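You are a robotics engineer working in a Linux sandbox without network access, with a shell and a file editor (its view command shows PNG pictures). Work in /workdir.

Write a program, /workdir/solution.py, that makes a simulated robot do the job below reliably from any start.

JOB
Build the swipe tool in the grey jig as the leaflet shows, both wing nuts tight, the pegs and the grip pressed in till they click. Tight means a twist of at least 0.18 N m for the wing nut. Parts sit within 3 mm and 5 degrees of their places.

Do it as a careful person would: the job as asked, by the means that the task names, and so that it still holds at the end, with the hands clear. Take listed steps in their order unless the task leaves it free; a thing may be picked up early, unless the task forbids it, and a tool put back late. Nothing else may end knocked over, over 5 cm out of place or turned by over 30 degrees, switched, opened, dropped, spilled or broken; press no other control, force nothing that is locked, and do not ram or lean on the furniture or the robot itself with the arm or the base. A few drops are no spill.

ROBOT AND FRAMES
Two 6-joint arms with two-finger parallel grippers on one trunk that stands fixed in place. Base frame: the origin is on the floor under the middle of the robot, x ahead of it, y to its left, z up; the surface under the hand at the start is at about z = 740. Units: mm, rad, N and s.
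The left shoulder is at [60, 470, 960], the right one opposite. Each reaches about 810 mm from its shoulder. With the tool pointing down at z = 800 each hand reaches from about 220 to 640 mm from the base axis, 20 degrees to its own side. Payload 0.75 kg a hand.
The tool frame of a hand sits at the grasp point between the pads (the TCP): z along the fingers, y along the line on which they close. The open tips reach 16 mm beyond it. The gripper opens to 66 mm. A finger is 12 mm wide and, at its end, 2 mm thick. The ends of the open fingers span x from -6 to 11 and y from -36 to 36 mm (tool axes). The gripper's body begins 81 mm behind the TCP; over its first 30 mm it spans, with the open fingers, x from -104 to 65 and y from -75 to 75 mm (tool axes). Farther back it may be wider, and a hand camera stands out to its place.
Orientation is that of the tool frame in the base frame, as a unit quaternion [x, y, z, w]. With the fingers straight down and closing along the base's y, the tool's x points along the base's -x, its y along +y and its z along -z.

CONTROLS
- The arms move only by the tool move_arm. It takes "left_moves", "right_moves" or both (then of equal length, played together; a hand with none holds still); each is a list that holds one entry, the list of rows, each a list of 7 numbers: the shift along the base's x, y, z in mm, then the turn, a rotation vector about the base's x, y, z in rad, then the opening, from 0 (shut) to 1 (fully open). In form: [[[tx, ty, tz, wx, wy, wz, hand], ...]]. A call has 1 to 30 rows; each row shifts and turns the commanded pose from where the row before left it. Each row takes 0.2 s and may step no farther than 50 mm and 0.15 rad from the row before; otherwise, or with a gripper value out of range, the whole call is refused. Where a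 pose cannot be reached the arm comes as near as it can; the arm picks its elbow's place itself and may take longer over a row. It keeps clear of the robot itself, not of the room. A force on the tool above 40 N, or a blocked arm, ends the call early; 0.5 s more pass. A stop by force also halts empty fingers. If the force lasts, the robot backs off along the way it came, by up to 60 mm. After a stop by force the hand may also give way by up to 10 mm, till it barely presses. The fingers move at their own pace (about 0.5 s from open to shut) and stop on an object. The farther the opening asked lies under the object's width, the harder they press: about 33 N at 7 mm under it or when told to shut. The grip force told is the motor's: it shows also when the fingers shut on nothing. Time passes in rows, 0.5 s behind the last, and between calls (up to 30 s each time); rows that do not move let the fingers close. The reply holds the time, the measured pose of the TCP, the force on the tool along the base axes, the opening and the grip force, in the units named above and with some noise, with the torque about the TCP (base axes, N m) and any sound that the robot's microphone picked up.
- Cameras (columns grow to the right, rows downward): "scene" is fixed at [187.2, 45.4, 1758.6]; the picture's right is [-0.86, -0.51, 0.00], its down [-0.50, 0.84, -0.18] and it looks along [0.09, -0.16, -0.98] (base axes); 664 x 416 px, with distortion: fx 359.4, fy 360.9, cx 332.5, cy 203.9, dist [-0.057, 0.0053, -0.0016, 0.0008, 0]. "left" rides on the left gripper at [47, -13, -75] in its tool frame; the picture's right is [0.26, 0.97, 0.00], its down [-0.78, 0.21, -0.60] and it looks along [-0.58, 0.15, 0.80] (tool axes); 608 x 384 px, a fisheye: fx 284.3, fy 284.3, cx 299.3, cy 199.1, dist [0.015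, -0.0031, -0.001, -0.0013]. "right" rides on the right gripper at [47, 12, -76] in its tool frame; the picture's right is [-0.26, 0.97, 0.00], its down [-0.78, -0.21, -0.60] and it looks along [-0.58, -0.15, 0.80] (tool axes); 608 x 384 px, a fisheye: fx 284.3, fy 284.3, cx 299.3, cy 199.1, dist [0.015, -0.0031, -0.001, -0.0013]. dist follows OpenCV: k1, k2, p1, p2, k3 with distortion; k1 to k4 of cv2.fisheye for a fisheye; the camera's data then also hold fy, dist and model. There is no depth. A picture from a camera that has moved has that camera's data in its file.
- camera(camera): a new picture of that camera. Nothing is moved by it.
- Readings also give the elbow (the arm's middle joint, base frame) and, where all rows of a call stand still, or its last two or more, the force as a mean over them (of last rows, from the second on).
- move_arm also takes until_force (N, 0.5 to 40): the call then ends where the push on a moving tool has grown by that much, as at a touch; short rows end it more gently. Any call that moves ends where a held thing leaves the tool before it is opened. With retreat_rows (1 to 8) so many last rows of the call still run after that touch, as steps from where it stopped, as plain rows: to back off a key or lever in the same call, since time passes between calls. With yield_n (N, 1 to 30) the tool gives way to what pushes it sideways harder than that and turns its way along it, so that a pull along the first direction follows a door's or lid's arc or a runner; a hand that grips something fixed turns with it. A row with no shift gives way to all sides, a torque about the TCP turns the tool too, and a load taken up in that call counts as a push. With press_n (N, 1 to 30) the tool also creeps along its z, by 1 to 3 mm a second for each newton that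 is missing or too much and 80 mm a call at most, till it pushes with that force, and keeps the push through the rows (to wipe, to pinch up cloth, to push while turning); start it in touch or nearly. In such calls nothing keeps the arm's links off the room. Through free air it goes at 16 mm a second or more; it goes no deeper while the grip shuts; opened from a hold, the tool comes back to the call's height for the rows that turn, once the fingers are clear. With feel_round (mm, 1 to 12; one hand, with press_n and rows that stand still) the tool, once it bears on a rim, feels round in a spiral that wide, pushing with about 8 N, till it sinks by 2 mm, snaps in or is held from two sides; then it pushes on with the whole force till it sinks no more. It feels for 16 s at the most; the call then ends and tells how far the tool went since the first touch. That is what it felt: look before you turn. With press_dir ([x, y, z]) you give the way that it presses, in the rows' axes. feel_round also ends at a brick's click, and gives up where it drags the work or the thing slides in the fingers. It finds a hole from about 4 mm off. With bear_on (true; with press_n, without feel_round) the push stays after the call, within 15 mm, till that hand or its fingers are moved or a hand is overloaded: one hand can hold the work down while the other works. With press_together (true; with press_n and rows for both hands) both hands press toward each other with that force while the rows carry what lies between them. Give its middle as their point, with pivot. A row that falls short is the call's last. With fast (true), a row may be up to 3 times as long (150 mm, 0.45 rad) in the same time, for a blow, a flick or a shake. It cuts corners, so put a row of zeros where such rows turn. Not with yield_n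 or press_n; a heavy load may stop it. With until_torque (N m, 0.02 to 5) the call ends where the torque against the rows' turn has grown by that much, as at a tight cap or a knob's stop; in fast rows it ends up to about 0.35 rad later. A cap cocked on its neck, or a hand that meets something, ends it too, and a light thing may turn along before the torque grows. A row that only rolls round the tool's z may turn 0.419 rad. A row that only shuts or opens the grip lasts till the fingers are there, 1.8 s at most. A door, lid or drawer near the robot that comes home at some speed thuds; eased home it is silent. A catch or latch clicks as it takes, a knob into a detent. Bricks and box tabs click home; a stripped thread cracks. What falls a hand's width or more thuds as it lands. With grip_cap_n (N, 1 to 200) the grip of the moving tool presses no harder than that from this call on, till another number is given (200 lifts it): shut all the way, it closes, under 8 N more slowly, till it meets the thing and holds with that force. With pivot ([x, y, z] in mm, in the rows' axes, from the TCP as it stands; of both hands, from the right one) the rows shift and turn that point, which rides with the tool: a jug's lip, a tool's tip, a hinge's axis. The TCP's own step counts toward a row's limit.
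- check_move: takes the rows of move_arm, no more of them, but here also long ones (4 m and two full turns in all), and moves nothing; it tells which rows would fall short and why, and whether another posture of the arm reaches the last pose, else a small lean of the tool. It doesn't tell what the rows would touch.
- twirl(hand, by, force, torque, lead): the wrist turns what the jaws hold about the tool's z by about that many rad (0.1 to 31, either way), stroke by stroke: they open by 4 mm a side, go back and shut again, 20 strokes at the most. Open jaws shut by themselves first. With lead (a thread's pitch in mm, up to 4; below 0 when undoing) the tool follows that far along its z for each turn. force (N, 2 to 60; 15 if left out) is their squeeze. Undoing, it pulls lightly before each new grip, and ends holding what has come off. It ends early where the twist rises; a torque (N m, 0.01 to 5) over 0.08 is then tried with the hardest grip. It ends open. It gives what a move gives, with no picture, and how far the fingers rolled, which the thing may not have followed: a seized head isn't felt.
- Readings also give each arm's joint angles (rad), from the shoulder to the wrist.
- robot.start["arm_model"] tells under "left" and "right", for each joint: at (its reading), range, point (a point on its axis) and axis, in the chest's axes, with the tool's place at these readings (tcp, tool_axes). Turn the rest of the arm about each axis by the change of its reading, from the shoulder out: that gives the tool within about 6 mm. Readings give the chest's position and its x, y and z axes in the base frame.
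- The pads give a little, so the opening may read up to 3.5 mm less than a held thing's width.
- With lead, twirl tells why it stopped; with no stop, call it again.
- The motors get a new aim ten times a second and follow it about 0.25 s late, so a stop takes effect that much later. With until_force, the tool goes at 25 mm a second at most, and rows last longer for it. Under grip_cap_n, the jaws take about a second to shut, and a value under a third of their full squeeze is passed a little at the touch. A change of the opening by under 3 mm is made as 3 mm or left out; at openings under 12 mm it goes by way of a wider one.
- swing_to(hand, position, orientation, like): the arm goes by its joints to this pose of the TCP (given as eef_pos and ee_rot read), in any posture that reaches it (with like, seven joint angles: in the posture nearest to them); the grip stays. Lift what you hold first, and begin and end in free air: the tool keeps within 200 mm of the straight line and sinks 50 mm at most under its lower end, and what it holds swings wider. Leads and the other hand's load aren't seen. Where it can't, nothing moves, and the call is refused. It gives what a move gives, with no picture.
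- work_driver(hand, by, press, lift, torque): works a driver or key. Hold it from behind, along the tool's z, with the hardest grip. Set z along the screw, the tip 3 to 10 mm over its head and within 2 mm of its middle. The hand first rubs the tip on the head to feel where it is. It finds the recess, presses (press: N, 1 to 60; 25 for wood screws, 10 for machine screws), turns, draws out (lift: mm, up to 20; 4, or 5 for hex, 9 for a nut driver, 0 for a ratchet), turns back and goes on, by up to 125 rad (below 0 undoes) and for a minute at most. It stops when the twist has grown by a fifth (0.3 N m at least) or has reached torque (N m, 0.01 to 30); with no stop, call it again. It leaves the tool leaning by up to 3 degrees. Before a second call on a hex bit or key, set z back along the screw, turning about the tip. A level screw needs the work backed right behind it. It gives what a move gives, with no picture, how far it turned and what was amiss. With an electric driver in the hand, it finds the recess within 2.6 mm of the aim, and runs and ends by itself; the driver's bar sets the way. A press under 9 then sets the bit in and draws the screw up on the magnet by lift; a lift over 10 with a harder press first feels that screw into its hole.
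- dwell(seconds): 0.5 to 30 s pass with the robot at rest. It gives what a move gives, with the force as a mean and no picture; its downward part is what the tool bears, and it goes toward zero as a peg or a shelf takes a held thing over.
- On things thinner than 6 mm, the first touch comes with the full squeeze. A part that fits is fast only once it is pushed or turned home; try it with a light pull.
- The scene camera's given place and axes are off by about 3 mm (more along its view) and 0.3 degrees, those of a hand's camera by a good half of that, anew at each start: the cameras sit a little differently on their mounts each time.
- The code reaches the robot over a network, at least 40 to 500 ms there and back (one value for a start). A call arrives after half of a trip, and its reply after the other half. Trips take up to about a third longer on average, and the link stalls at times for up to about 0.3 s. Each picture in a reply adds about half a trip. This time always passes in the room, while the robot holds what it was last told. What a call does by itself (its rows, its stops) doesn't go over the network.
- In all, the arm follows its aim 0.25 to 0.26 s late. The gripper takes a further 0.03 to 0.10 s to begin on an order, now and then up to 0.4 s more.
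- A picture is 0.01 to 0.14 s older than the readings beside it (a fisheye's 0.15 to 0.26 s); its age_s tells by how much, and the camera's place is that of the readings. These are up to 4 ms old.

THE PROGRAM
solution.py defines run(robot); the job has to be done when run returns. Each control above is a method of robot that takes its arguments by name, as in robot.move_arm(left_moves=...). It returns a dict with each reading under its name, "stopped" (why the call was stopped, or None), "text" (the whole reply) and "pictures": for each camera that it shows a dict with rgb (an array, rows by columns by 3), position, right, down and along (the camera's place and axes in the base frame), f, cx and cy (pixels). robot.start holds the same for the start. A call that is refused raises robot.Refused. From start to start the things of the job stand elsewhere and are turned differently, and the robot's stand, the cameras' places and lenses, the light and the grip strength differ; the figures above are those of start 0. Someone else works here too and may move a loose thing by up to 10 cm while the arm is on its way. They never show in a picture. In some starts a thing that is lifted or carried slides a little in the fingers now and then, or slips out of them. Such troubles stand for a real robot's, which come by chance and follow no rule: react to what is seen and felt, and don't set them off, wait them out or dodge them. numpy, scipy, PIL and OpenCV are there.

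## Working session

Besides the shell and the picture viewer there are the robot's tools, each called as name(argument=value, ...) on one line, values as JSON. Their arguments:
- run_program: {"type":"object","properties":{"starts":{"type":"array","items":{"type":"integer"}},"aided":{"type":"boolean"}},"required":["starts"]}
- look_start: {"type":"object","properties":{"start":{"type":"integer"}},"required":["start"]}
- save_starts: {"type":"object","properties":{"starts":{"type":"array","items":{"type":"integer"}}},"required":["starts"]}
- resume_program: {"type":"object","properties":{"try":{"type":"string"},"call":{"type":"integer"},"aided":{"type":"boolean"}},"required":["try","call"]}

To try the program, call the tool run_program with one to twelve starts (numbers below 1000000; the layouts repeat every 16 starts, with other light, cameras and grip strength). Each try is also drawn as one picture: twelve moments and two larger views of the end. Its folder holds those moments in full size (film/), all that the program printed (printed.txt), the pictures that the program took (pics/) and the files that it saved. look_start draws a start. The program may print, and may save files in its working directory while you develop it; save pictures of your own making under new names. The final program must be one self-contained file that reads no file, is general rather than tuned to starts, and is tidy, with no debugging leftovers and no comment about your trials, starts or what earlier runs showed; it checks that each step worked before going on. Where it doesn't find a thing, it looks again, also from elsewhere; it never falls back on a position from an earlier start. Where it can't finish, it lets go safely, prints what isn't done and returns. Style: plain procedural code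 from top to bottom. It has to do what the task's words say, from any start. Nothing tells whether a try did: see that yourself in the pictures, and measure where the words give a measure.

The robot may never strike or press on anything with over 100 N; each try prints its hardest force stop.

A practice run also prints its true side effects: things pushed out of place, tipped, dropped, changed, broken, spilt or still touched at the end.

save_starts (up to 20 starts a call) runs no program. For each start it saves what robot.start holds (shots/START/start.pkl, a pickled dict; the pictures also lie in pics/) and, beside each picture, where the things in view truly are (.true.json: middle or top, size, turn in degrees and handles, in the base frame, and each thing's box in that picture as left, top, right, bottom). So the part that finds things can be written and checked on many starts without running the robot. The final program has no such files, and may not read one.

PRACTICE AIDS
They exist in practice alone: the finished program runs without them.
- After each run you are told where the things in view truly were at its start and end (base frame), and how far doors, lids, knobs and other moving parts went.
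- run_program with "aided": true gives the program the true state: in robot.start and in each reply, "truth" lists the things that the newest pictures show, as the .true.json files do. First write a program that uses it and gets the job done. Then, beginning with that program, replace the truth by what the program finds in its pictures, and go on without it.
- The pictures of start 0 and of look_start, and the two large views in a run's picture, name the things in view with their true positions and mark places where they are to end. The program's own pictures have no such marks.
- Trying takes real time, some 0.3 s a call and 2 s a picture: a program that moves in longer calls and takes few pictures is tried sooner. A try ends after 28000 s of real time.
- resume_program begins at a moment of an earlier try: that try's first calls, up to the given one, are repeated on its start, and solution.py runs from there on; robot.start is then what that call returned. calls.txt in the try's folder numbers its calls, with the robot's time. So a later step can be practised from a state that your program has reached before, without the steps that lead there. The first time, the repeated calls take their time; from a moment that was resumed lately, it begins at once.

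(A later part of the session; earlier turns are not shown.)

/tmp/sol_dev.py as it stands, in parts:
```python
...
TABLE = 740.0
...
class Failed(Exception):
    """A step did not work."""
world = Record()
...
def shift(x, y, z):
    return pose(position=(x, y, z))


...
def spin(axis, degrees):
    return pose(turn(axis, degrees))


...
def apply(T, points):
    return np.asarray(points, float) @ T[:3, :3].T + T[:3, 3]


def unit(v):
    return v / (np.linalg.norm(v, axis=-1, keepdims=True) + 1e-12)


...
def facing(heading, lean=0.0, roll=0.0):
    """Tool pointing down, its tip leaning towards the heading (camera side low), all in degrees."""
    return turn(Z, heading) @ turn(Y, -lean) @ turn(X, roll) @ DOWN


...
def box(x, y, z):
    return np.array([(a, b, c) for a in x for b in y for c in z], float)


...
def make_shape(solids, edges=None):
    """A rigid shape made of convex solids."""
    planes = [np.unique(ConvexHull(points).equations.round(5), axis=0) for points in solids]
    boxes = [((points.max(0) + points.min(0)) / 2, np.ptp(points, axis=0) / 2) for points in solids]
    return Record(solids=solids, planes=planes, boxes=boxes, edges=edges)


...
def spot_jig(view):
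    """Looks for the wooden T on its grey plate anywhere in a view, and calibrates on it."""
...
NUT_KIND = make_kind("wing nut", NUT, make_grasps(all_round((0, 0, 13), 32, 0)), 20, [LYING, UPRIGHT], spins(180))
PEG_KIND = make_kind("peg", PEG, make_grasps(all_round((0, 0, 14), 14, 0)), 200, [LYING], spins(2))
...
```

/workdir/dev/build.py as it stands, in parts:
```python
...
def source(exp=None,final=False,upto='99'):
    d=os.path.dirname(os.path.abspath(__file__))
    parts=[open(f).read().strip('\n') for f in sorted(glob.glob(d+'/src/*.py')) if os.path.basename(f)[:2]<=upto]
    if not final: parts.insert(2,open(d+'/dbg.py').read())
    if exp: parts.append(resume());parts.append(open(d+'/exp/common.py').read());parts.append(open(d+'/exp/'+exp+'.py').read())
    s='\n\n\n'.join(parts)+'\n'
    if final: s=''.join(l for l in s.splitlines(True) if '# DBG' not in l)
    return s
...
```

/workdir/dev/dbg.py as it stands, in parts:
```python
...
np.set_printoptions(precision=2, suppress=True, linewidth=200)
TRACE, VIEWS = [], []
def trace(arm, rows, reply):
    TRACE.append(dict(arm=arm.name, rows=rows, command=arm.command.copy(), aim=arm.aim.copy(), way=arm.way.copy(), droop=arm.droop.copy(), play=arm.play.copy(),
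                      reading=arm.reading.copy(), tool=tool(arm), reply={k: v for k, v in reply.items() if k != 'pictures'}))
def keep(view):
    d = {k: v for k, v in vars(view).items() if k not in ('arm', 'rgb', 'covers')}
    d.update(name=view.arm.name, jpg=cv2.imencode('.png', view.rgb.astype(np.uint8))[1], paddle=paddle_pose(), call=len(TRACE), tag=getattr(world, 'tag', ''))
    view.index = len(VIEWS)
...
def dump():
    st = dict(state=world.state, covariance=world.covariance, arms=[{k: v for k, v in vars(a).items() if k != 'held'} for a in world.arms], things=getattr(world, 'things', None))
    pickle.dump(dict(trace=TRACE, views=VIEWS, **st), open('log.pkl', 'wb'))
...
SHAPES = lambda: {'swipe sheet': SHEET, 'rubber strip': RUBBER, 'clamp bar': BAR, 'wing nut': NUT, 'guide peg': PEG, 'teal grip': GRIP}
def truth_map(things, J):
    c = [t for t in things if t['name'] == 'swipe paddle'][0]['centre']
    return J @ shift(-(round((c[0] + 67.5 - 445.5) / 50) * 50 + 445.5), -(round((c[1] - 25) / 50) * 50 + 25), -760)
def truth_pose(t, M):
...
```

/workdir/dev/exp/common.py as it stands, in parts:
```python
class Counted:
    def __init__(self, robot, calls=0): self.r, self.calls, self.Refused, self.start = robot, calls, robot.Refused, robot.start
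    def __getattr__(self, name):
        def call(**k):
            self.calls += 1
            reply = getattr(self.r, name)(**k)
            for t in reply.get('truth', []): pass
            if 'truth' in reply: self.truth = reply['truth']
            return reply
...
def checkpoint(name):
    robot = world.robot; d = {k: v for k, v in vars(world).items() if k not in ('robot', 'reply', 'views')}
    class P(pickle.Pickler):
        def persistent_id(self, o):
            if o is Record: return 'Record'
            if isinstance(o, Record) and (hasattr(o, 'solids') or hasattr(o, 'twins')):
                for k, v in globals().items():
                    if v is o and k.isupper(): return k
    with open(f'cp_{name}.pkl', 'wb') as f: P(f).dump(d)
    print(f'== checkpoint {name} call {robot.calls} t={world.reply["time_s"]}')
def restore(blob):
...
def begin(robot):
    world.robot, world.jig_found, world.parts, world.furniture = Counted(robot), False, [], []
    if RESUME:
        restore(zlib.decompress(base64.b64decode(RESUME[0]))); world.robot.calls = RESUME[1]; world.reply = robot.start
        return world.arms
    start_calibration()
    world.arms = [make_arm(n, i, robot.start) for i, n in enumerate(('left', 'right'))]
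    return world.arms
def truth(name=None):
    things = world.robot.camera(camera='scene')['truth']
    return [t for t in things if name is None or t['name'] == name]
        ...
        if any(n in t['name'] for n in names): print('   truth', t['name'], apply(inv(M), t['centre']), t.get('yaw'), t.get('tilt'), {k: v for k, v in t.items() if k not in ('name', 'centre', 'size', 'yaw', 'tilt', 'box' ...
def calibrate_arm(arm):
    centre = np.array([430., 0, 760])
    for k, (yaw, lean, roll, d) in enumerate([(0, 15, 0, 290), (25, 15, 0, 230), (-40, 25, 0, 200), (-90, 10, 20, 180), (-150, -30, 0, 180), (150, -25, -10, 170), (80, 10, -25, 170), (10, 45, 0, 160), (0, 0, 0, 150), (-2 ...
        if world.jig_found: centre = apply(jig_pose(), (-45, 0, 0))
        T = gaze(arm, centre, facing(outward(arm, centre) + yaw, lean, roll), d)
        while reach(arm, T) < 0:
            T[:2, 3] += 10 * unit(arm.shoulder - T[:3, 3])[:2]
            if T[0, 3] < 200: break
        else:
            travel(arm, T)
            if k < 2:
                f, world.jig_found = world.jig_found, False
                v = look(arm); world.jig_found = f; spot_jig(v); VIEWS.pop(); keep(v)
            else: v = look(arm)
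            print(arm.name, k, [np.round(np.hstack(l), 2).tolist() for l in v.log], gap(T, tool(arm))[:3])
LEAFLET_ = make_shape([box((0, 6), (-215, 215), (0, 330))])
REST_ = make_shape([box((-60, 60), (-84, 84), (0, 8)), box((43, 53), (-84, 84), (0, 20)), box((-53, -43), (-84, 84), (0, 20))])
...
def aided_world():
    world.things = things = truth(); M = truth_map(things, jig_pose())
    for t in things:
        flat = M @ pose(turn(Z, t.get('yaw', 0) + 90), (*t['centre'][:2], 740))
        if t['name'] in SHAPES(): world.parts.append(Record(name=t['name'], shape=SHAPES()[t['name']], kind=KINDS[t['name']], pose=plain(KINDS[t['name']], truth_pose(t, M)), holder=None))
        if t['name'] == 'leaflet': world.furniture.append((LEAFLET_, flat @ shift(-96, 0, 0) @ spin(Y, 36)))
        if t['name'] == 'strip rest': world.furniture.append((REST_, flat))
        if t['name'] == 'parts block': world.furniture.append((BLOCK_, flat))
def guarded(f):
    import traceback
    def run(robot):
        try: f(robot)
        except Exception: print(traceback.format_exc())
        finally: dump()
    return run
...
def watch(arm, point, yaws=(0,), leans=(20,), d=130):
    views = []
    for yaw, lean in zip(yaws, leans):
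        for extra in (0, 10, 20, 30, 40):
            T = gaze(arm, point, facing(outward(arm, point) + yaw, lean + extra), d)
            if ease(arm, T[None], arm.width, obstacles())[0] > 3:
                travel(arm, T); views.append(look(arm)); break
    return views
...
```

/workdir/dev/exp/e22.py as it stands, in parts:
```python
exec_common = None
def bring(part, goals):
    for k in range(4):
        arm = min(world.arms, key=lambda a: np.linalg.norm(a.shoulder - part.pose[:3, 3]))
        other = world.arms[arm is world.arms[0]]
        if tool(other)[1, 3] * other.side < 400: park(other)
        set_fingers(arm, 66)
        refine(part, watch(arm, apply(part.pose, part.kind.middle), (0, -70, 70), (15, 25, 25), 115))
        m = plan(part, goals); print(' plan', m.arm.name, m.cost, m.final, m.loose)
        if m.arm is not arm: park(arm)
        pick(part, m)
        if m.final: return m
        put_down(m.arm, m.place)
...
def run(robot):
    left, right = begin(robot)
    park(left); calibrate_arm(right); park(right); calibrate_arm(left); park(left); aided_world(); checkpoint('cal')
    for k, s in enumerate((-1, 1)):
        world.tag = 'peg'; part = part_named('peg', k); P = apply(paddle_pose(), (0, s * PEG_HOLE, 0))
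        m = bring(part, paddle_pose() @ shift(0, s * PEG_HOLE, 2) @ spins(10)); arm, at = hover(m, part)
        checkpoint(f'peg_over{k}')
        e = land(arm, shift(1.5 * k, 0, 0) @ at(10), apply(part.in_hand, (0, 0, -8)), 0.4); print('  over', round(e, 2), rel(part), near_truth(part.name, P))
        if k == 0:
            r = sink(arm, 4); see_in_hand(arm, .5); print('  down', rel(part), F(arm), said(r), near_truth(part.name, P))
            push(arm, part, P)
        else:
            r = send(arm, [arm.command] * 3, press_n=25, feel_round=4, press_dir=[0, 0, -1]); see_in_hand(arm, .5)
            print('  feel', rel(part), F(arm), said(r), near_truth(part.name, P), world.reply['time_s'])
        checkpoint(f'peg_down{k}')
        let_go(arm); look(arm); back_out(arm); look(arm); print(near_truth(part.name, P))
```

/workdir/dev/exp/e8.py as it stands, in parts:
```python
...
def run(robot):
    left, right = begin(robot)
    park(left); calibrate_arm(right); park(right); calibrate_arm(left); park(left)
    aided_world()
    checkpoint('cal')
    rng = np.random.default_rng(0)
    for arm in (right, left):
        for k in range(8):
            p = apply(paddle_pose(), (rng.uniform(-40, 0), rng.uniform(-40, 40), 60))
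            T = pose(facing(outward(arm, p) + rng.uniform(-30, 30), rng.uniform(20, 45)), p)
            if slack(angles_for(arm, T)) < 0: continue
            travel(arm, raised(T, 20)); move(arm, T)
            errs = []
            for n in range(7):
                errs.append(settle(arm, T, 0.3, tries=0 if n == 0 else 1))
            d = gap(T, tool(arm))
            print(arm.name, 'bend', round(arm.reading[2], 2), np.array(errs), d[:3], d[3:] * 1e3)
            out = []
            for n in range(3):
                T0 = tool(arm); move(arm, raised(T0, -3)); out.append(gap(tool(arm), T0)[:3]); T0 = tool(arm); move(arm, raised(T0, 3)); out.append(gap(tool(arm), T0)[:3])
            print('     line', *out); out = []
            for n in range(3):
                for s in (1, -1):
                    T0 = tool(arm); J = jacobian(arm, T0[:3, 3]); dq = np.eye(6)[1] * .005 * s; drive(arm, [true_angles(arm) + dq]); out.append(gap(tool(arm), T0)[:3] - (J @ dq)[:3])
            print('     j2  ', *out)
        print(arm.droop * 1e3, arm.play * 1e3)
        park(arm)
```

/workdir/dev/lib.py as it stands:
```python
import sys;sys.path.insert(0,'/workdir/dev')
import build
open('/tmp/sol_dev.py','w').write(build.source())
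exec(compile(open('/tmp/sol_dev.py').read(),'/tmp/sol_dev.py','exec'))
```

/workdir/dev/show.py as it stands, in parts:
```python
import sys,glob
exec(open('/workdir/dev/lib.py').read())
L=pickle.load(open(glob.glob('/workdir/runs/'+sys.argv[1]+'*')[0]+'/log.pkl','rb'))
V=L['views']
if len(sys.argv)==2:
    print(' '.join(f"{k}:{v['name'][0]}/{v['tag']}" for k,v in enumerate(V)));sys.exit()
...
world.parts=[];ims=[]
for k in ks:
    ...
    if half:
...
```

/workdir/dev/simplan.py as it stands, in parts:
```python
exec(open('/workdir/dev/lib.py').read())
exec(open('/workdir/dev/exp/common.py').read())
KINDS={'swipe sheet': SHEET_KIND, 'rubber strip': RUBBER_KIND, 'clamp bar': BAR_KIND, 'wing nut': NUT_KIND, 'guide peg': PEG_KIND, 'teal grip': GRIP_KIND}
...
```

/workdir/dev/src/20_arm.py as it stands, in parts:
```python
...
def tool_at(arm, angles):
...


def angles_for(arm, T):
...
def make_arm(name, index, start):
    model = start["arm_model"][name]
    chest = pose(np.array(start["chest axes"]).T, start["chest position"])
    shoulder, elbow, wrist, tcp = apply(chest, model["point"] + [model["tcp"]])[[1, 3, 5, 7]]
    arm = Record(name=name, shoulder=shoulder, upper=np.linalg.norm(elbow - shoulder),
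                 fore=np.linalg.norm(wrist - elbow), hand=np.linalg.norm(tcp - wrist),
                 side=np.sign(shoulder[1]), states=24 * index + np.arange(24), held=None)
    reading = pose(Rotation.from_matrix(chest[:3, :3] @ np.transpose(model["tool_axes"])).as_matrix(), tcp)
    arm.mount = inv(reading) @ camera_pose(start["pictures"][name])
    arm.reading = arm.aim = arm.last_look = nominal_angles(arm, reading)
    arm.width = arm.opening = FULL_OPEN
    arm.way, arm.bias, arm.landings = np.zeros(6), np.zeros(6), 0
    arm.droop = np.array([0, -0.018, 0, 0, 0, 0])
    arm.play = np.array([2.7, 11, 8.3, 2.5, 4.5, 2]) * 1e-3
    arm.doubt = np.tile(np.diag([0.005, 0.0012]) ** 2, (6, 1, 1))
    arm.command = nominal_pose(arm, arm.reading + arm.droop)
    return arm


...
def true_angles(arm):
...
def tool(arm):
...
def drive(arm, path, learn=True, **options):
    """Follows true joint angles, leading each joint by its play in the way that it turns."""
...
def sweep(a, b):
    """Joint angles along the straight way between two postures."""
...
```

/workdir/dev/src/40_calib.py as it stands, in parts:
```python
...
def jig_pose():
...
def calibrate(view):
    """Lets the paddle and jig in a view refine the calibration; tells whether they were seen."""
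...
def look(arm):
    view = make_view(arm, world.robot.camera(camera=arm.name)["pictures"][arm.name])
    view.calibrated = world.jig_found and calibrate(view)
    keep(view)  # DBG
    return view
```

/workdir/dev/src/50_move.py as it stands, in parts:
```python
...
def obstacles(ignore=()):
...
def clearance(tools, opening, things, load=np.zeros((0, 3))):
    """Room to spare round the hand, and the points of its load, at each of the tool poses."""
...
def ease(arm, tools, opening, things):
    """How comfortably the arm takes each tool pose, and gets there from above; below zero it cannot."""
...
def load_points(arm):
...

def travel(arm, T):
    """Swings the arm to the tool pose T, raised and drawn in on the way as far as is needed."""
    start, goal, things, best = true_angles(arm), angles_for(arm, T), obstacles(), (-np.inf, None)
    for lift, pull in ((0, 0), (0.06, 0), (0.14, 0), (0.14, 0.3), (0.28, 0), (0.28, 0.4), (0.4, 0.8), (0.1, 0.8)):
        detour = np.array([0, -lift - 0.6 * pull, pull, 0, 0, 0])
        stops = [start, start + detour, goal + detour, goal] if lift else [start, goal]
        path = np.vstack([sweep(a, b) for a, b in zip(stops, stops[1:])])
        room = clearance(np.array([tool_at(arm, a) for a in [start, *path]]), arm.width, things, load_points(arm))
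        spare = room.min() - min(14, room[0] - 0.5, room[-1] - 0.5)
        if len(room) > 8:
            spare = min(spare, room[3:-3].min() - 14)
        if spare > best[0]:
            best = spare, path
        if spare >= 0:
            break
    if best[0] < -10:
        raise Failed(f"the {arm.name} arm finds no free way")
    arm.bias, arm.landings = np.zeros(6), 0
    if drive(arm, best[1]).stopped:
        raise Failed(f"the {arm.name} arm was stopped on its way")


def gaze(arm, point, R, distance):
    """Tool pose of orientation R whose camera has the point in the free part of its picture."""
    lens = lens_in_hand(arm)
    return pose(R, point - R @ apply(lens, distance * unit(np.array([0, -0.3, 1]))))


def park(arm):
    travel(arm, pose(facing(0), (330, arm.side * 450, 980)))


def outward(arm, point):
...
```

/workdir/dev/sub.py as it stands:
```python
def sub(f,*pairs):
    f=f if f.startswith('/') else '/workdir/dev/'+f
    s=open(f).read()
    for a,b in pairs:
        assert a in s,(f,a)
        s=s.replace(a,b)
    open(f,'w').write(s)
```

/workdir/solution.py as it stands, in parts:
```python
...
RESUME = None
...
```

```bash
cd /workdir/dev; python3 - <<'E'
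from sub import sub
sub('src/50_move.py',
('''    start, goal, things, best =''','''    for other in world.arms:
        if other is not arm and not other.parked and not aside:
            park(other)
    arm.parked = aside
    start, goal, things, best ='''),
('def travel(arm, T):','def travel(arm, T, aside=False):'),
('(330, arm.side * 450, 980)))','(330, arm.side * 450, 980)), aside=True)'))
sub('src/20_arm.py',('held=None)','held=None, parked=False)'))
sub('dbg.py',('TRACE, VIEWS = [], []\n','''TRACE, VIEWS = [], []
say = print
def debug_to_file():
    global print
    f = open('debug.txt', 'w')
    print = lambda *a: say(*a, file=f, flush=True)
'''),("things=getattr(world, 'things', None))","things=getattr(world, 'things', None), jig=jig_pose())"),
('''def truth_map(things, J):
    c = [t for t in things if t['name'] == 'swipe paddle'][0]['centre']
''','''def truth_map(things, J):
    c = ([t['centre'] for t in things if t['name'] == 'swipe paddle'] + [J[:3, 3] - (67.5, 0, 0)])[0]
'''))
sub('exp/common.py',
("            for t in reply.get('truth', []): pass\n","            for t in reply.get('truth', []): self.seen[t['name'], tuple(t.get('centre', ()))] = t\n"),
("robot.Refused, robot.start\n","robot.Refused, robot.start; self.seen = {(t['name'], tuple(t.get('centre', ()))): t for t in robot.start.get('truth', [])}\n"),
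("world.things = things = truth(); M","truth(); world.things = things = list(world.robot.seen.values()); world.furniture = []; M"),
("    if RESUME:\n","    debug_to_file()\n    if RESUME:\n"),
("print(f'== checkpoint","say(f'== checkpoint"),
("except Exception: print(","except Exception: say("),
("def guarded(f):","    if not any(t['name'] == 'leaflet' for t in things): world.furniture.append((LEAFLET_, jig_pose() @ shift(100, 30, -20) @ spin(Y, 36)))\ndef guarded(f):"))
s=open('exp/common.py').read(); a=s.index('def calibrate_arm'); b=s.index('LEAFLET_ =')
open('exp/common.py','w').write(s[:a]+s[b:])
E
cat > src/55_survey.py <<'E'
# ---------------------------------------------------------------- looking round

CALIBRATION_VIEWS = ((-40, 25, 0, 200), (-90, 10, 20, 180), (-150, -30, 0, 180), (150, -25, -10, 170),
                     (80, 10, -25, 170), (10, 45, 0, 160), (0, 0, 0, 150), (-20, 25, 25, 150))
BACKDROP = make_shape([box((0, 400), (-700, 700), (0, 330))])


def nearest_arm(point):
    return min(world.arms, key=lambda arm: np.linalg.norm(point[:3] - arm.shoulder))


def look_from(arm, tools):
    """Takes a picture from the first of the tool poses that is comfortable; None if there is none."""
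    fine = ease(arm, np.array(tools), arm.width, obstacles()) > 2
    for T in np.array(tools)[fine][:2]:
        if find_way(arm, T) is not None:
            travel(arm, T)
            return look(arm)
    return None


def find_jig(arm):
    """Brings the jig into two pictures, without trusting the arm's readings yet."""
    places = [(430, 0), (430, 150 * arm.side), (560, 0), (430, -150 * arm.side), (330, 0), (560, 200 * arm.side)]
    sightings = 0
    for k, place in enumerate(places):
        point = apply(jig_pose(), (-45, 0, 0)) if world.jig_found else np.r_[place, TABLE]
        view = look_from(arm, [gaze(arm, point, facing(outward(arm, point) + 25 * (k % 2), lean), 290 - 50 * sightings)
                               for lean in (15, 25, 35)])
        if view and spot_jig(view):
            sightings += 1
            world.furniture = [(BACKDROP, jig_pose() @ shift(60, 0, -20) @ spin(Y, 36))]
        if sightings == 2:
            arm.oriented = True
            return
    raise Failed(f"the {arm.name} camera does not find the jig with the paddle in it")


def calibrate_arm(arm):
    """Pictures of the jig from all sides show how the arm's readings are off."""
    find_jig(arm)
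    for yaw, lean, roll, distance in CALIBRATION_VIEWS:
        point = apply(jig_pose(), (-45, 0, 0))
        T = gaze(arm, point, facing(outward(arm, point) + yaw, lean, roll), distance)
        inward = unit((arm.shoulder - point) * (1, 1, 0))
        world.views += filter(None, [look_from(arm, [shift(*inward * back) @ T for back in range(0, 130, 10)])])


def survey(arm):
    """Pictures from above of the arm's side of the table."""
    for k, y in enumerate(arm.side * np.arange(-420, 421, 140)):
        for x in (-170, -30, 110)[::1 if k % 2 else -1]:
            point = apply(jig_pose(), (x, y, -20))
            if nearest_arm(point) is arm and abs(point[1]) < 600:
                tools = [gaze(arm, point, facing(outward(arm, point), lean), 230) for lean in range(-15, 40, 10)]
                world.views += filter(None, [look_from(arm, tools)])


def close_ups(arm, point, distance=115, yaws=(0, -65, 65)):
    """Pictures of a point from several sides."""
    views = [look_from(arm, [gaze(arm, point, facing(outward(arm, point) + yaw * share, lean), distance + more)
                             for more in (0, 30, 70) for share in (1, 0.6, 0.3) for lean in (10, 20, 0, 30, 40, -10)])
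             for yaw in yaws]
    return [view for view in views if view]
E
python3 - <<'E'
import sys; sys.path.insert(0,'/workdir/dev')
from sub import sub
s=open('/workdir/dev/src/50_move.py').read()
a=s.index('def travel('); b=s.index('def gaze')
s=s[:a]+'''def find_way(arm, T):
    """Joint angles that swing the arm to the tool pose T, raised and drawn in as far as is needed."""
    start, goal, things, best = true_angles(arm), angles_for(arm, T), obstacles(), (-10, None)
    for lift, pull in ((0, 0), (0.06, 0), (0.14, 0), (0.14, 0.3), (0.28, 0), (0.28, 0.4), (0.4, 0.8), (0.1, 0.8)):
        detour = np.array([0, -lift - 0.6 * pull, pull, 0, 0, 0])
        stops = [start, start + detour, goal + detour, goal] if lift else [start, goal]
        path = np.vstack([sweep(a, b) for a, b in zip(stops, stops[1:])])
        room = clearance(np.array([tool_at(arm, a) for a in [start, *path]]), arm.width, things, load_points(arm))
        spare = room.min() - min(14, room[0] - 0.5, room[-1] - 0.5)
        if len(room) > 8:
            spare = min(spare, room[3:-3].min() - 14)
        if spare > best[0]:
            best = spare, path
        if spare >= 0:
            break
    return best[1]


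def travel(arm, T, aside=False):
    """Brings the tool to T, with the other arm out of the way."""
    for other in world.arms:
        if other is not arm and not other.parked and not aside:
            park(other)
    path = find_way(arm, T)
    if path is None:
        raise Failed(f"the {arm.name} arm finds no free way")
    arm.bias, arm.landings, arm.parked = np.zeros(6), 0, aside
    if drive(arm, path).stopped:
        raise Failed(f"the {arm.name} arm was stopped on its way")


'''+s[b:]
open('/workdir/dev/src/50_move.py','w').write(s)
sub('/workdir/dev/src/20_arm.py',('parked=False)','parked=False,\n                 oriented=False)'))
sub('/workdir/dev/src/40_calib.py',('world.jig_found and calibrate(view)','arm.oriented and calibrate(view)'))
sub('/workdir/dev/exp/common.py',("Counted(robot), False, [], []","Counted(robot), False, [], []; world.views = []"))
s=open('/workdir/dev/exp/e22.py').read()
s=s.replace('''    park(left); calibrate_arm(right); park(right); calibrate_arm(left); park(left); aided_world(); checkpoint('cal')
''','''    for arm in (right, left):
        world.tag = 'cal'; calibrate_arm(arm); world.tag = 'survey'; survey(arm)
    aided_world()
    for part in world.parts:
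        if 'sheet' in part.name or 'bar' in part.name: continue
        world.tag = part.name; P = apply(part.pose, part.kind.middle)
        views = close_ups(nearest_arm(P), P + np.random.normal(size=3) * (2, 2, 1), 115 if part.kind in (NUT_KIND, PEG_KIND) else 150)
        for v in views: VIEWS[v.index]['fits'] = [(part.name, part.pose)]
    checkpoint('cal')
    if PEGS is None: return
''').replace('exec_common = None','PEGS = 1')
s=s.replace('''        other = world.arms[arm is world.arms[0]]
        if tool(other)[1, 3] * other.side < 400: park(other)
''','').replace("        if m.arm is not arm: park(arm)\n","").replace("watch(arm, apply(part.pose, part.kind.middle), (0, -70, 70), (15, 25, 25), 115)","close_ups(arm, apply(part.pose, part.kind.middle))")
open('/workdir/dev/exp/e22.py','w').write(s)
E
python3 build.py e22
```

```text
1355 lines
```

run_program(starts=[3,15], aided=true)

```text
start 3: the program ran to its end; ended at 497 s after 243 calls; force stops 1, the hardest at 40 N; side effects: none; picture: runs/025_start3/film.png
truly, at the start (base frame, mm): swipe sheet middle [483.0, 240.0, 761.0], turned 4.0 degrees; rubber strip middle [488.0, 180.0, 761.0], turned 4.0 degrees; clamp bar middle [492.0, 127.0, 763.0], turned 4.0 degrees; wing nut middle [322.0, -236.0, 747.0], turned -84.0 degrees; wing nut middle [425.0, -373.0, 747.0], turned -155.0 degrees; guide peg middle [597.0, -205.0, 747.0], turned -14.0 degrees; guide peg middle [296.0, -293.0, 747.0], turned -52.0 degrees; teal grip middle [293.0, -75.0, 751.0], turned 165.0 degrees; swipe paddle middle [428.0, -25.0, 768.0], turned -90.0 degrees; strip rest middle [487.0, 190.0, 750.0], turned -86.0 degrees; parts block middle [440.0, -240.0, 750.0], turned -90.0 degrees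; leaflet middle [704.0, 46.0, 873.0], turned -87.0 degrees
truly, at the end (base frame, mm): swipe sheet middle [483.0, 240.0, 761.0], turned 4.0 degrees; rubber strip middle [488.0, 180.0, 761.0], turned 4.0 degrees; clamp bar middle [492.0, 127.0, 763.0], turned 4.0 degrees; wing nut middle [322.0, -236.0, 747.0], turned -84.0 degrees; wing nut middle [425.0, -373.0, 747.0], turned -155.0 degrees; guide peg middle [495.0, -107.0, 769.0], turned -83.0 degrees; guide peg middle [501.0, 60.0, 774.0], turned -152.0 degrees; teal grip middle [293.0, -75.0, 751.0], turned 165.0 degrees; swipe paddle middle [427.0, -25.0, 768.0], turned -90.0 degrees; strip rest middle [487.0, 190.0, 750.0], turned -86.0 degrees; leaflet middle [704.0, 46.0, 873.0], turned -87.0 degrees; parts block middle [440.0, -240.0, 750.0], turned -90.0 degrees
== checkpoint cal call 126 t=282.2
== checkpoint peg_over0 call 174 t=386.6
== checkpoint peg_down0 call 199 t=410.2
== checkpoint peg_over1 call 226 t=465.6
== checkpoint peg_down1 call 238 t=491.4

start 15: the program ran to its end; ended at 559 s after 284 calls; force stops 0; side effects: none; picture: runs/025_start15/film.png
truly, at the start (base frame, mm): swipe sheet middle [408.0, 274.0, 761.0], turned -1.0 degrees; rubber strip middle [407.0, 214.0, 761.0], turned -1.0 degrees; clamp bar middle [406.0, 161.0, 763.0], turned -1.0 degrees; wing nut middle [505.0, -312.0, 761.0], turned -144.0 degrees; wing nut middle [590.0, -98.0, 747.0], turned -122.0 degrees; guide peg middle [572.0, -287.0, 747.0], turned -151.0 degrees; guide peg middle [559.0, -214.0, 747.0], turned -9.0 degrees; teal grip middle [298.0, -257.0, 754.0], turned 49.0 degrees; strip rest middle [407.0, 224.0, 750.0], turned -91.0 degrees; swipe paddle middle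 [428.0, -25.0, 768.0], turned -90.0 degrees; parts block middle [416.0, -259.0, 750.0], turned -88.0 degrees; leaflet middle [721.0, 36.0, 873.0], turned -90.0 degrees
truly, at the end (base frame, mm): swipe sheet middle [408.0, 274.0, 761.0], turned -1.0 degrees; rubber strip middle [407.0, 214.0, 761.0], turned -1.0 degrees; clamp bar middle [406.0, 161.0, 763.0], turned -1.0 degrees; wing nut middle [505.0, -312.0, 761.0], turned -144.0 degrees; wing nut middle [590.0, -98.0, 747.0], turned -122.0 degrees; guide peg middle [521.0, -197.0, 747.0], turned 22.0 degrees; guide peg middle [495.0, 56.0, 770.0], turned 62.0 degrees; teal grip middle [298.0, -257.0, 754.0], turned 49.0 degrees; swipe paddle middle [428.0, -25.0, 768.0], turned -90.0 degrees; strip rest middle [407.0, 224.0, 750.0], turned -91.0 degrees; leaflet middle [721.0, 36.0, 873.0], turned -90.0 degrees; parts block middle [416.0, -259.0, 750.0], turned -88.0 degrees; teal t-shirt middle [453.0, -670.0, 770.0], its own corners (two of the hem, then the upper outer ends) [[376.0, -649.0, 742.0], [442.0, -699.0, 745.0], [441.0, -756.0, 741.0], [398.0, -581.0, 741.0]], the middle of its top edge [552.0, -695.0, 749.0], 17% lying open
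== checkpoint cal call 124 t=270.6
== checkpoint peg_over0 call 173 t=370.5
== checkpoint peg_down0 call 209 t=404.3
== checkpoint peg_over1 call 267 t=523.9
== checkpoint peg_down1 call 279 t=553.4
```

```bash
cd /workdir/runs; for d in 025*; do echo $d; cut -c1-260 $d/debug.txt; done
```

```text
025_start15
   refine guide peg 182 0.82 [ 1.58  0.1  -0.69 -0.21 -0.16  3.09]
 plan right 4.966969539661093 False False
   hover 53 0.72 [ 0.46  0.12  0.15 -0.08  0.13 -0.53]
   at grasp [-1.23 -0.32  0.06 -0.09  0.06 -0.02]
   width 12.4 of 14
   put [-0.24 -0.63 -0.15  0.01  0.05  0.2 ]
   refine guide peg 220 0.9 [ 0.9  -3.32  0.62  0.18 -0.17 -2.91]
 plan right 1.298195310551102 True False
   hover 58 0.78 [ 0.18  0.53 -0.12  0.14  0.08  0.01]
   at grasp [-1.81 -1.41  1.13 -0.51 -0.02  0.1 ]
   width 12.7 of 14
   in hand 33 0.66 [-0.64 -0.23  0.11  0.37  0.07 -0.42] [(120, 0.99, 11.1), (53, 0.98, 2.9)]
   in hand 44 0.86 [ 0.04  0.08 -0.11  0.04  0.19 -0.04] [(142, 0.99, 0.3), (56, 1.0, 0.4)]
   in hand 46 0.9 [-0.07 -0.01  0.16 -0.03  0.02  0.03] [(46, 1.0, 1.2), (38, 1.0, 1.1)]
  over 1.46 [ -0.39 -85.32  11.52  -0.18   0.07 109.84] ([495.0, -111.0, 781.0], 1, [766.0, 797.0])
   in hand 35 0.85 [ 0.01  0.03  0.08 -0.01  0.27  0.01] [(32, 1.0, 0.8), (34, 0.94, 0.7)]
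  down [ -0.06 -85.06   6.91  -0.39   0.12 109.73] [-11.4  -5.5   5.9] [] ([495.0, -111.0, 777.0], 1, [761.0, 793.0])
   in hand 34 0.81 [-0.02  0.04 -0.01 -0.02  0.04  0.02] [(36, 1.0, 8.9), (33, 0.94, 1.9)]
  push 4 [  1.55 -84.2    6.72  -0.48  -0.45 109.45] [2.8 0.3 6.4] [] ([497.0, -110.0, 777.0], 1, [761.0, 793.0])
   in hand 36 0.88 [-0.   -0.01 -0.05 -0.01  0.03  0.01] [(36, 1.0, 5.6), (33, 0.97, 1.2)]
  push 8 [  1.6  -84.34   6.71  -0.09  -0.31 109.14] [-1.  -0.7 10.1] [] ([497.0, -110.0, 777.0], 0, [761.0, 793.0])
   in hand 38 0.93 [ 0.02  0.    0.02 -0.03  0.08  0.02] [(36, 1.0, 7.8), (33, 0.97, 2.2)]
  push 12 [  1.6  -84.3    6.64  -0.13  -0.35 109.1 ] [ 4.8  2.6 14. ] [] ([497.0, -110.0, 777.0], 0, [761.0, 793.0])
   in hand 37 0.9 [-0.01  0.01 -0.01 -0.02  0.04  0.02] [(36, 1.0, 3.0), (34, 0.97, 1.2)]
  push 16 [  1.48 -84.28   6.7   -0.26  -0.67 108.95] [11.   4.2 15.7] [] ([497.0, -110.0, 777.0], 1, [761.0, 793.0])
   in hand 37 0.9 [ 0.    0.   -0.05 -0.   -0.01 -0.  ] [(36, 1.0, 1.8), (34, 0.97, 0.4)]
  push 20 [  1.38 -84.32   6.68  -0.38  -0.98 108.92] [ 4.1  3.  19.6] [] ([497.0, -110.0, 777.0], 1, [761.0, 793.0])
   in hand 36 0.92 [ 0.03 -0.   -0.03 -0.03  0.14  0.03] [(36, 1.0, 2.7), (34, 0.97, 0.3)]
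  push 24 [  1.36 -84.45   6.64  -0.53  -0.9  109.06] [11.3  6.5 22.7] [] ([497.0, -111.0, 777.0], 1, [761.0, 793.0])
   in hand 33 0.85 [-0.01 -0.   -0.06 -0.03 -0.12  0.03] [(37, 1.0, 4.7), (34, 0.97, 1.8)]
  push 28 [  1.3  -84.55   6.64  -0.62  -1.32 108.88] [16.7  9.1 24.8] [] ([496.0, -111.0, 777.0], 1, [761.0, 793.0])
   in hand 34 0.87 [-0.01 -0.05  0.02  0.    0.27 -0.01] [(34, 1.0, 3.7), (34, 1.0, 0.8)]
  push 32 [  1.19 -84.51   6.58  -0.89  -1.23 108.39] [18.8 10.  27.9] [] ([496.0, -111.0, 777.0], 2, [761.0, 793.0])
None
   refine guide peg 225 0.84 [ 0.93  2.45  0.63 -0.62  0.09 -3.06]
 plan right 4.866140994376886 False False
   hover 83 0.86 [ 0.18  0.42  0.09 -0.02 -0.31 -0.19]
   at grasp [-1.62 -0.93 -1.6  -0.12  0.25 -0.07]
   width 12.4 of 14
   put [-1.17  0.2  -0.11  0.03  0.46 -0.21]
   refine guide peg 206 0.77 [ 0.78  3.05  0.22  0.11 -0.69  0.28]
 plan left 1.2383368885789778 True False
   hover 51 0.69 [ 0.22  0.2   0.16  0.11 -0.01 -0.33]
   at grasp [ 1.23 -0.02  0.42 -0.28  0.06  0.29]
   width 12.2 of 14
   in hand 47 0.92 [ 0.85 -0.1  -1.03 -0.17  0.1   0.18] [(42, 0.75, 0.8), (49, 0.86, 0.4)]
   in hand 40 0.78 [ 0.12  0.12 -0.06 -0.04  0.49  0.04] [(192, 1.0, 2.7), (41, 1.0, 0.3)]
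   in hand 42 0.82 [-0.01  0.   -0.07  0.04  0.5  -0.04] [(60, 0.92, 10.6), (28, 1.0, 5.8)]
  over 1.18 [  2.11  81.22   9.74   0.    -0.04 -89.55] ([497.0, 55.0, 778.0], 1, [762.0, 794.0])
   in hand 20 0.74 [-0.27  0.1  -0.2   0.02  0.14 -0.03] []
  feel [  0.67  81.23   0.26  -0.17  -3.58 -87.68] [ 2.18  0.01 11.32] ['the left tool went since the first touch: [-4.8, 2.5, -8.4]', 'heard: snap', 'stopped in row 3 (left hand): it sank and bears again, or is held from two sides; the commanded pose is now t
([495.0, 56.0, 770.0], 3, [753.0, 786.0])
025_start3
   refine guide peg 205 0.76 [ 1.36  0.73  0.27  0.64 -0.07  0.91]
 plan right 5.035293156939922 False False
   hover 61 0.82 [-0.11  0.01  0.29 -0.07 -0.18  0.24]
   at grasp [ 0.04 -0.21  2.16  0.07 -0.09 -0.34]
   width 12.2 of 14
   put [ 0.09  0.56 -0.55  0.21 -0.06 -0.15]
   refine guide peg 219 0.9 [ 0.53 -0.39  0.09  0.11 -0.   -2.83]
 plan right 1.3180300826502587 True False
   hover 43 0.8 [-0.   -0.16  0.18 -0.07 -0.08 -0.53]
   at grasp [ 0.63  0.47  0.48  0.   -0.11  0.02]
   width 12.2 of 14
   in hand 32 1.0 [ 0.21  0.18 -0.19 -0.44 -0.42 -0.38] [(63, 0.68, 4.8), (31, 1.0, 2.8)]
   in hand 24 0.77 [ 0.02 -0.01  0.06 -0.07  0.31 -0.08] [(181, 1.0, 0.3), (51, 0.85, 0.2)]
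   in hand 26 0.84 [-0.04 -0.02 -0.01  0.08 -0.24  0.08] [(167, 1.0, 0.8), (43, 0.8, 1.0)]
  over 0.51 [ -0.16 -82.68   9.91  -0.17  -0.09 100.03] ([495.0, -108.0, 779.0], 0, [763.0, 795.0])
   in hand 26 0.84 [-0.   -0.04  0.02 -0.01  0.01 -0.01] [(167, 1.0, 3.8), (42, 0.81, 1.3)]
  down [  0.25 -82.22   7.66  -0.01  -0.22  99.9 ] [-10.1  -5.6   6. ] [] ([495.0, -107.0, 777.0], 0, [761.0, 792.0])
   in hand 25 0.81 [-0.06 -0.01  0.03  0.03 -0.04  0.03] [(166, 1.0, 35.2), (42, 0.79, 1.3)]
  push 4 [  0.51 -81.63   6.06  -0.17  -0.02  99.62] [-3.3 -1.6  7.2] [] ([496.0, -107.0, 775.0], 0, [760.0, 791.0])
   in hand 25 0.81 [-0.06 -0.03  0.04  0.02 -0.14  0.01] [(165, 1.0, 8.0), (42, 0.79, 0.4)]
  push 8 [  0.31 -81.96   5.01  -0.15  -0.02  99.62] [-8.7 -3.9 12.5] [] ([496.0, -107.0, 774.0], 0, [758.0, 790.0])
   in hand 26 0.84 [-0.01 -0.02  0.04 -0.04  0.01 -0.04] [(166, 1.0, 11.1), (43, 0.8, 0.4)]
  push 12 [  0.3  -81.75   3.75   0.1   -0.19  99.57] [ 1.7  0.  14.6] [] ([496.0, -107.0, 773.0], 0, [757.0, 789.0])
   in hand 24 0.77 [-0.02  0.    0.03  0.07 -0.    0.07] [(162, 1.0, 3.0), (41, 0.77, 2.6)]
  push 16 [  0.07 -81.85   1.83   0.03  -0.1   99.53] [ 0.1 -0.7 16.2] [] ([496.0, -107.0, 771.0], 0, [755.0, 787.0])
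   in hand 21 0.84 [ 0.01 -0.03 -0.   -0.02 -0.04 -0.02] [(160, 1.0, 4.0), (42, 0.78, 0.7)]
  push 20 [  0.19 -82.08  -0.22  -0.2   -0.09  99.55] [ 1.9  0.4 20.9] ['heard: snap'] ([496.0, -107.0, 769.0], 0, [753.0, 785.0])
([495.0, -107.0, 769.0], 0, [754.0, 785.0])
   refine guide peg 220 0.83 [ 1.17  0.3   0.46  0.45  0.24 -0.16]
 plan right 2.768428452514546 True False
   hover 58 0.76 [ 0.13 -0.04  0.14 -0.27 -0.19 -0.61]
   at grasp [ 0.46 -0.66  0.18 -0.29 -0.35 -0.17]
   width 12.2 of 14
   in hand 45 0.8 [ 0.06  0.15 -1.37 -0.12 -0.28  0.3 ] []
   in hand 51 0.91 [ 0.05 -0.07  0.36  0.07 -0.42 -0.11] [(55, 0.65, 4.0)]
   in hand 50 0.91 [-0.08  0.1  -0.16  0.06  0.31 -0.1 ] [(50, 0.53, 13.2)]
  over 0.84 [ 0.97 81.52 11.37  0.07  0.29 20.01] ([497.0, 57.0, 780.0], 4, [764.0, 797.0])
   in hand 6 0.27 [-0.01  0.07 -0.01  0.01 -0.04 -0.03] []
  feel [11.46 87.61 -1.19  1.81 -5.35 21.82] [-3.32 -5.7  16.22] ['the right tool went since the first touch: [7.8, 2.8, -8.7]', 'stops so far: 1, the hardest at 40 N', 'stopped in row 3 (right hand): it sank and bears again, or is held from two sides; the com
([501.0, 60.0, 774.0], 27, [757.0, 791.0])
```

```bash
cd /workdir/dev; sed -i "s/glob.glob('\/workdir\/runs\/'+sys.argv\[1\]+'\*')\[0\]/sorted(glob.glob('\/workdir\/runs\/'+sys.argv[1]+'*'),key=len)[0]/" show.py; python3 show.py 025_start3 | tr ' ' '\n' | tail -42 | tr '\n' ' '; rm -f /tmp/m.png; python3 show.py 025_start3 "-10:-2" 3 220
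```

```text
peg 53:r/guide peg 54:r/guide peg 55:r/guide peg 56:r/teal grip 57:r/teal grip 58:r/teal grip 59:r/peg 60:r/peg 61:r/peg 62:r/peg 63:r/peg 64:r/peg 65:r/peg 66:r/peg 67:r/peg 68:r/peg 69:r/peg 70:r/peg 71:r/peg 72:r/peg 73:r/peg 74:r/peg 75:r/peg 76:r/peg 77:r/peg 78:r/peg 79:r/peg 80:r/peg 81:r/peg 82:r/peg 83:r/peg 84:r/peg 85:r/peg 86:r/peg 87:r/peg 
```

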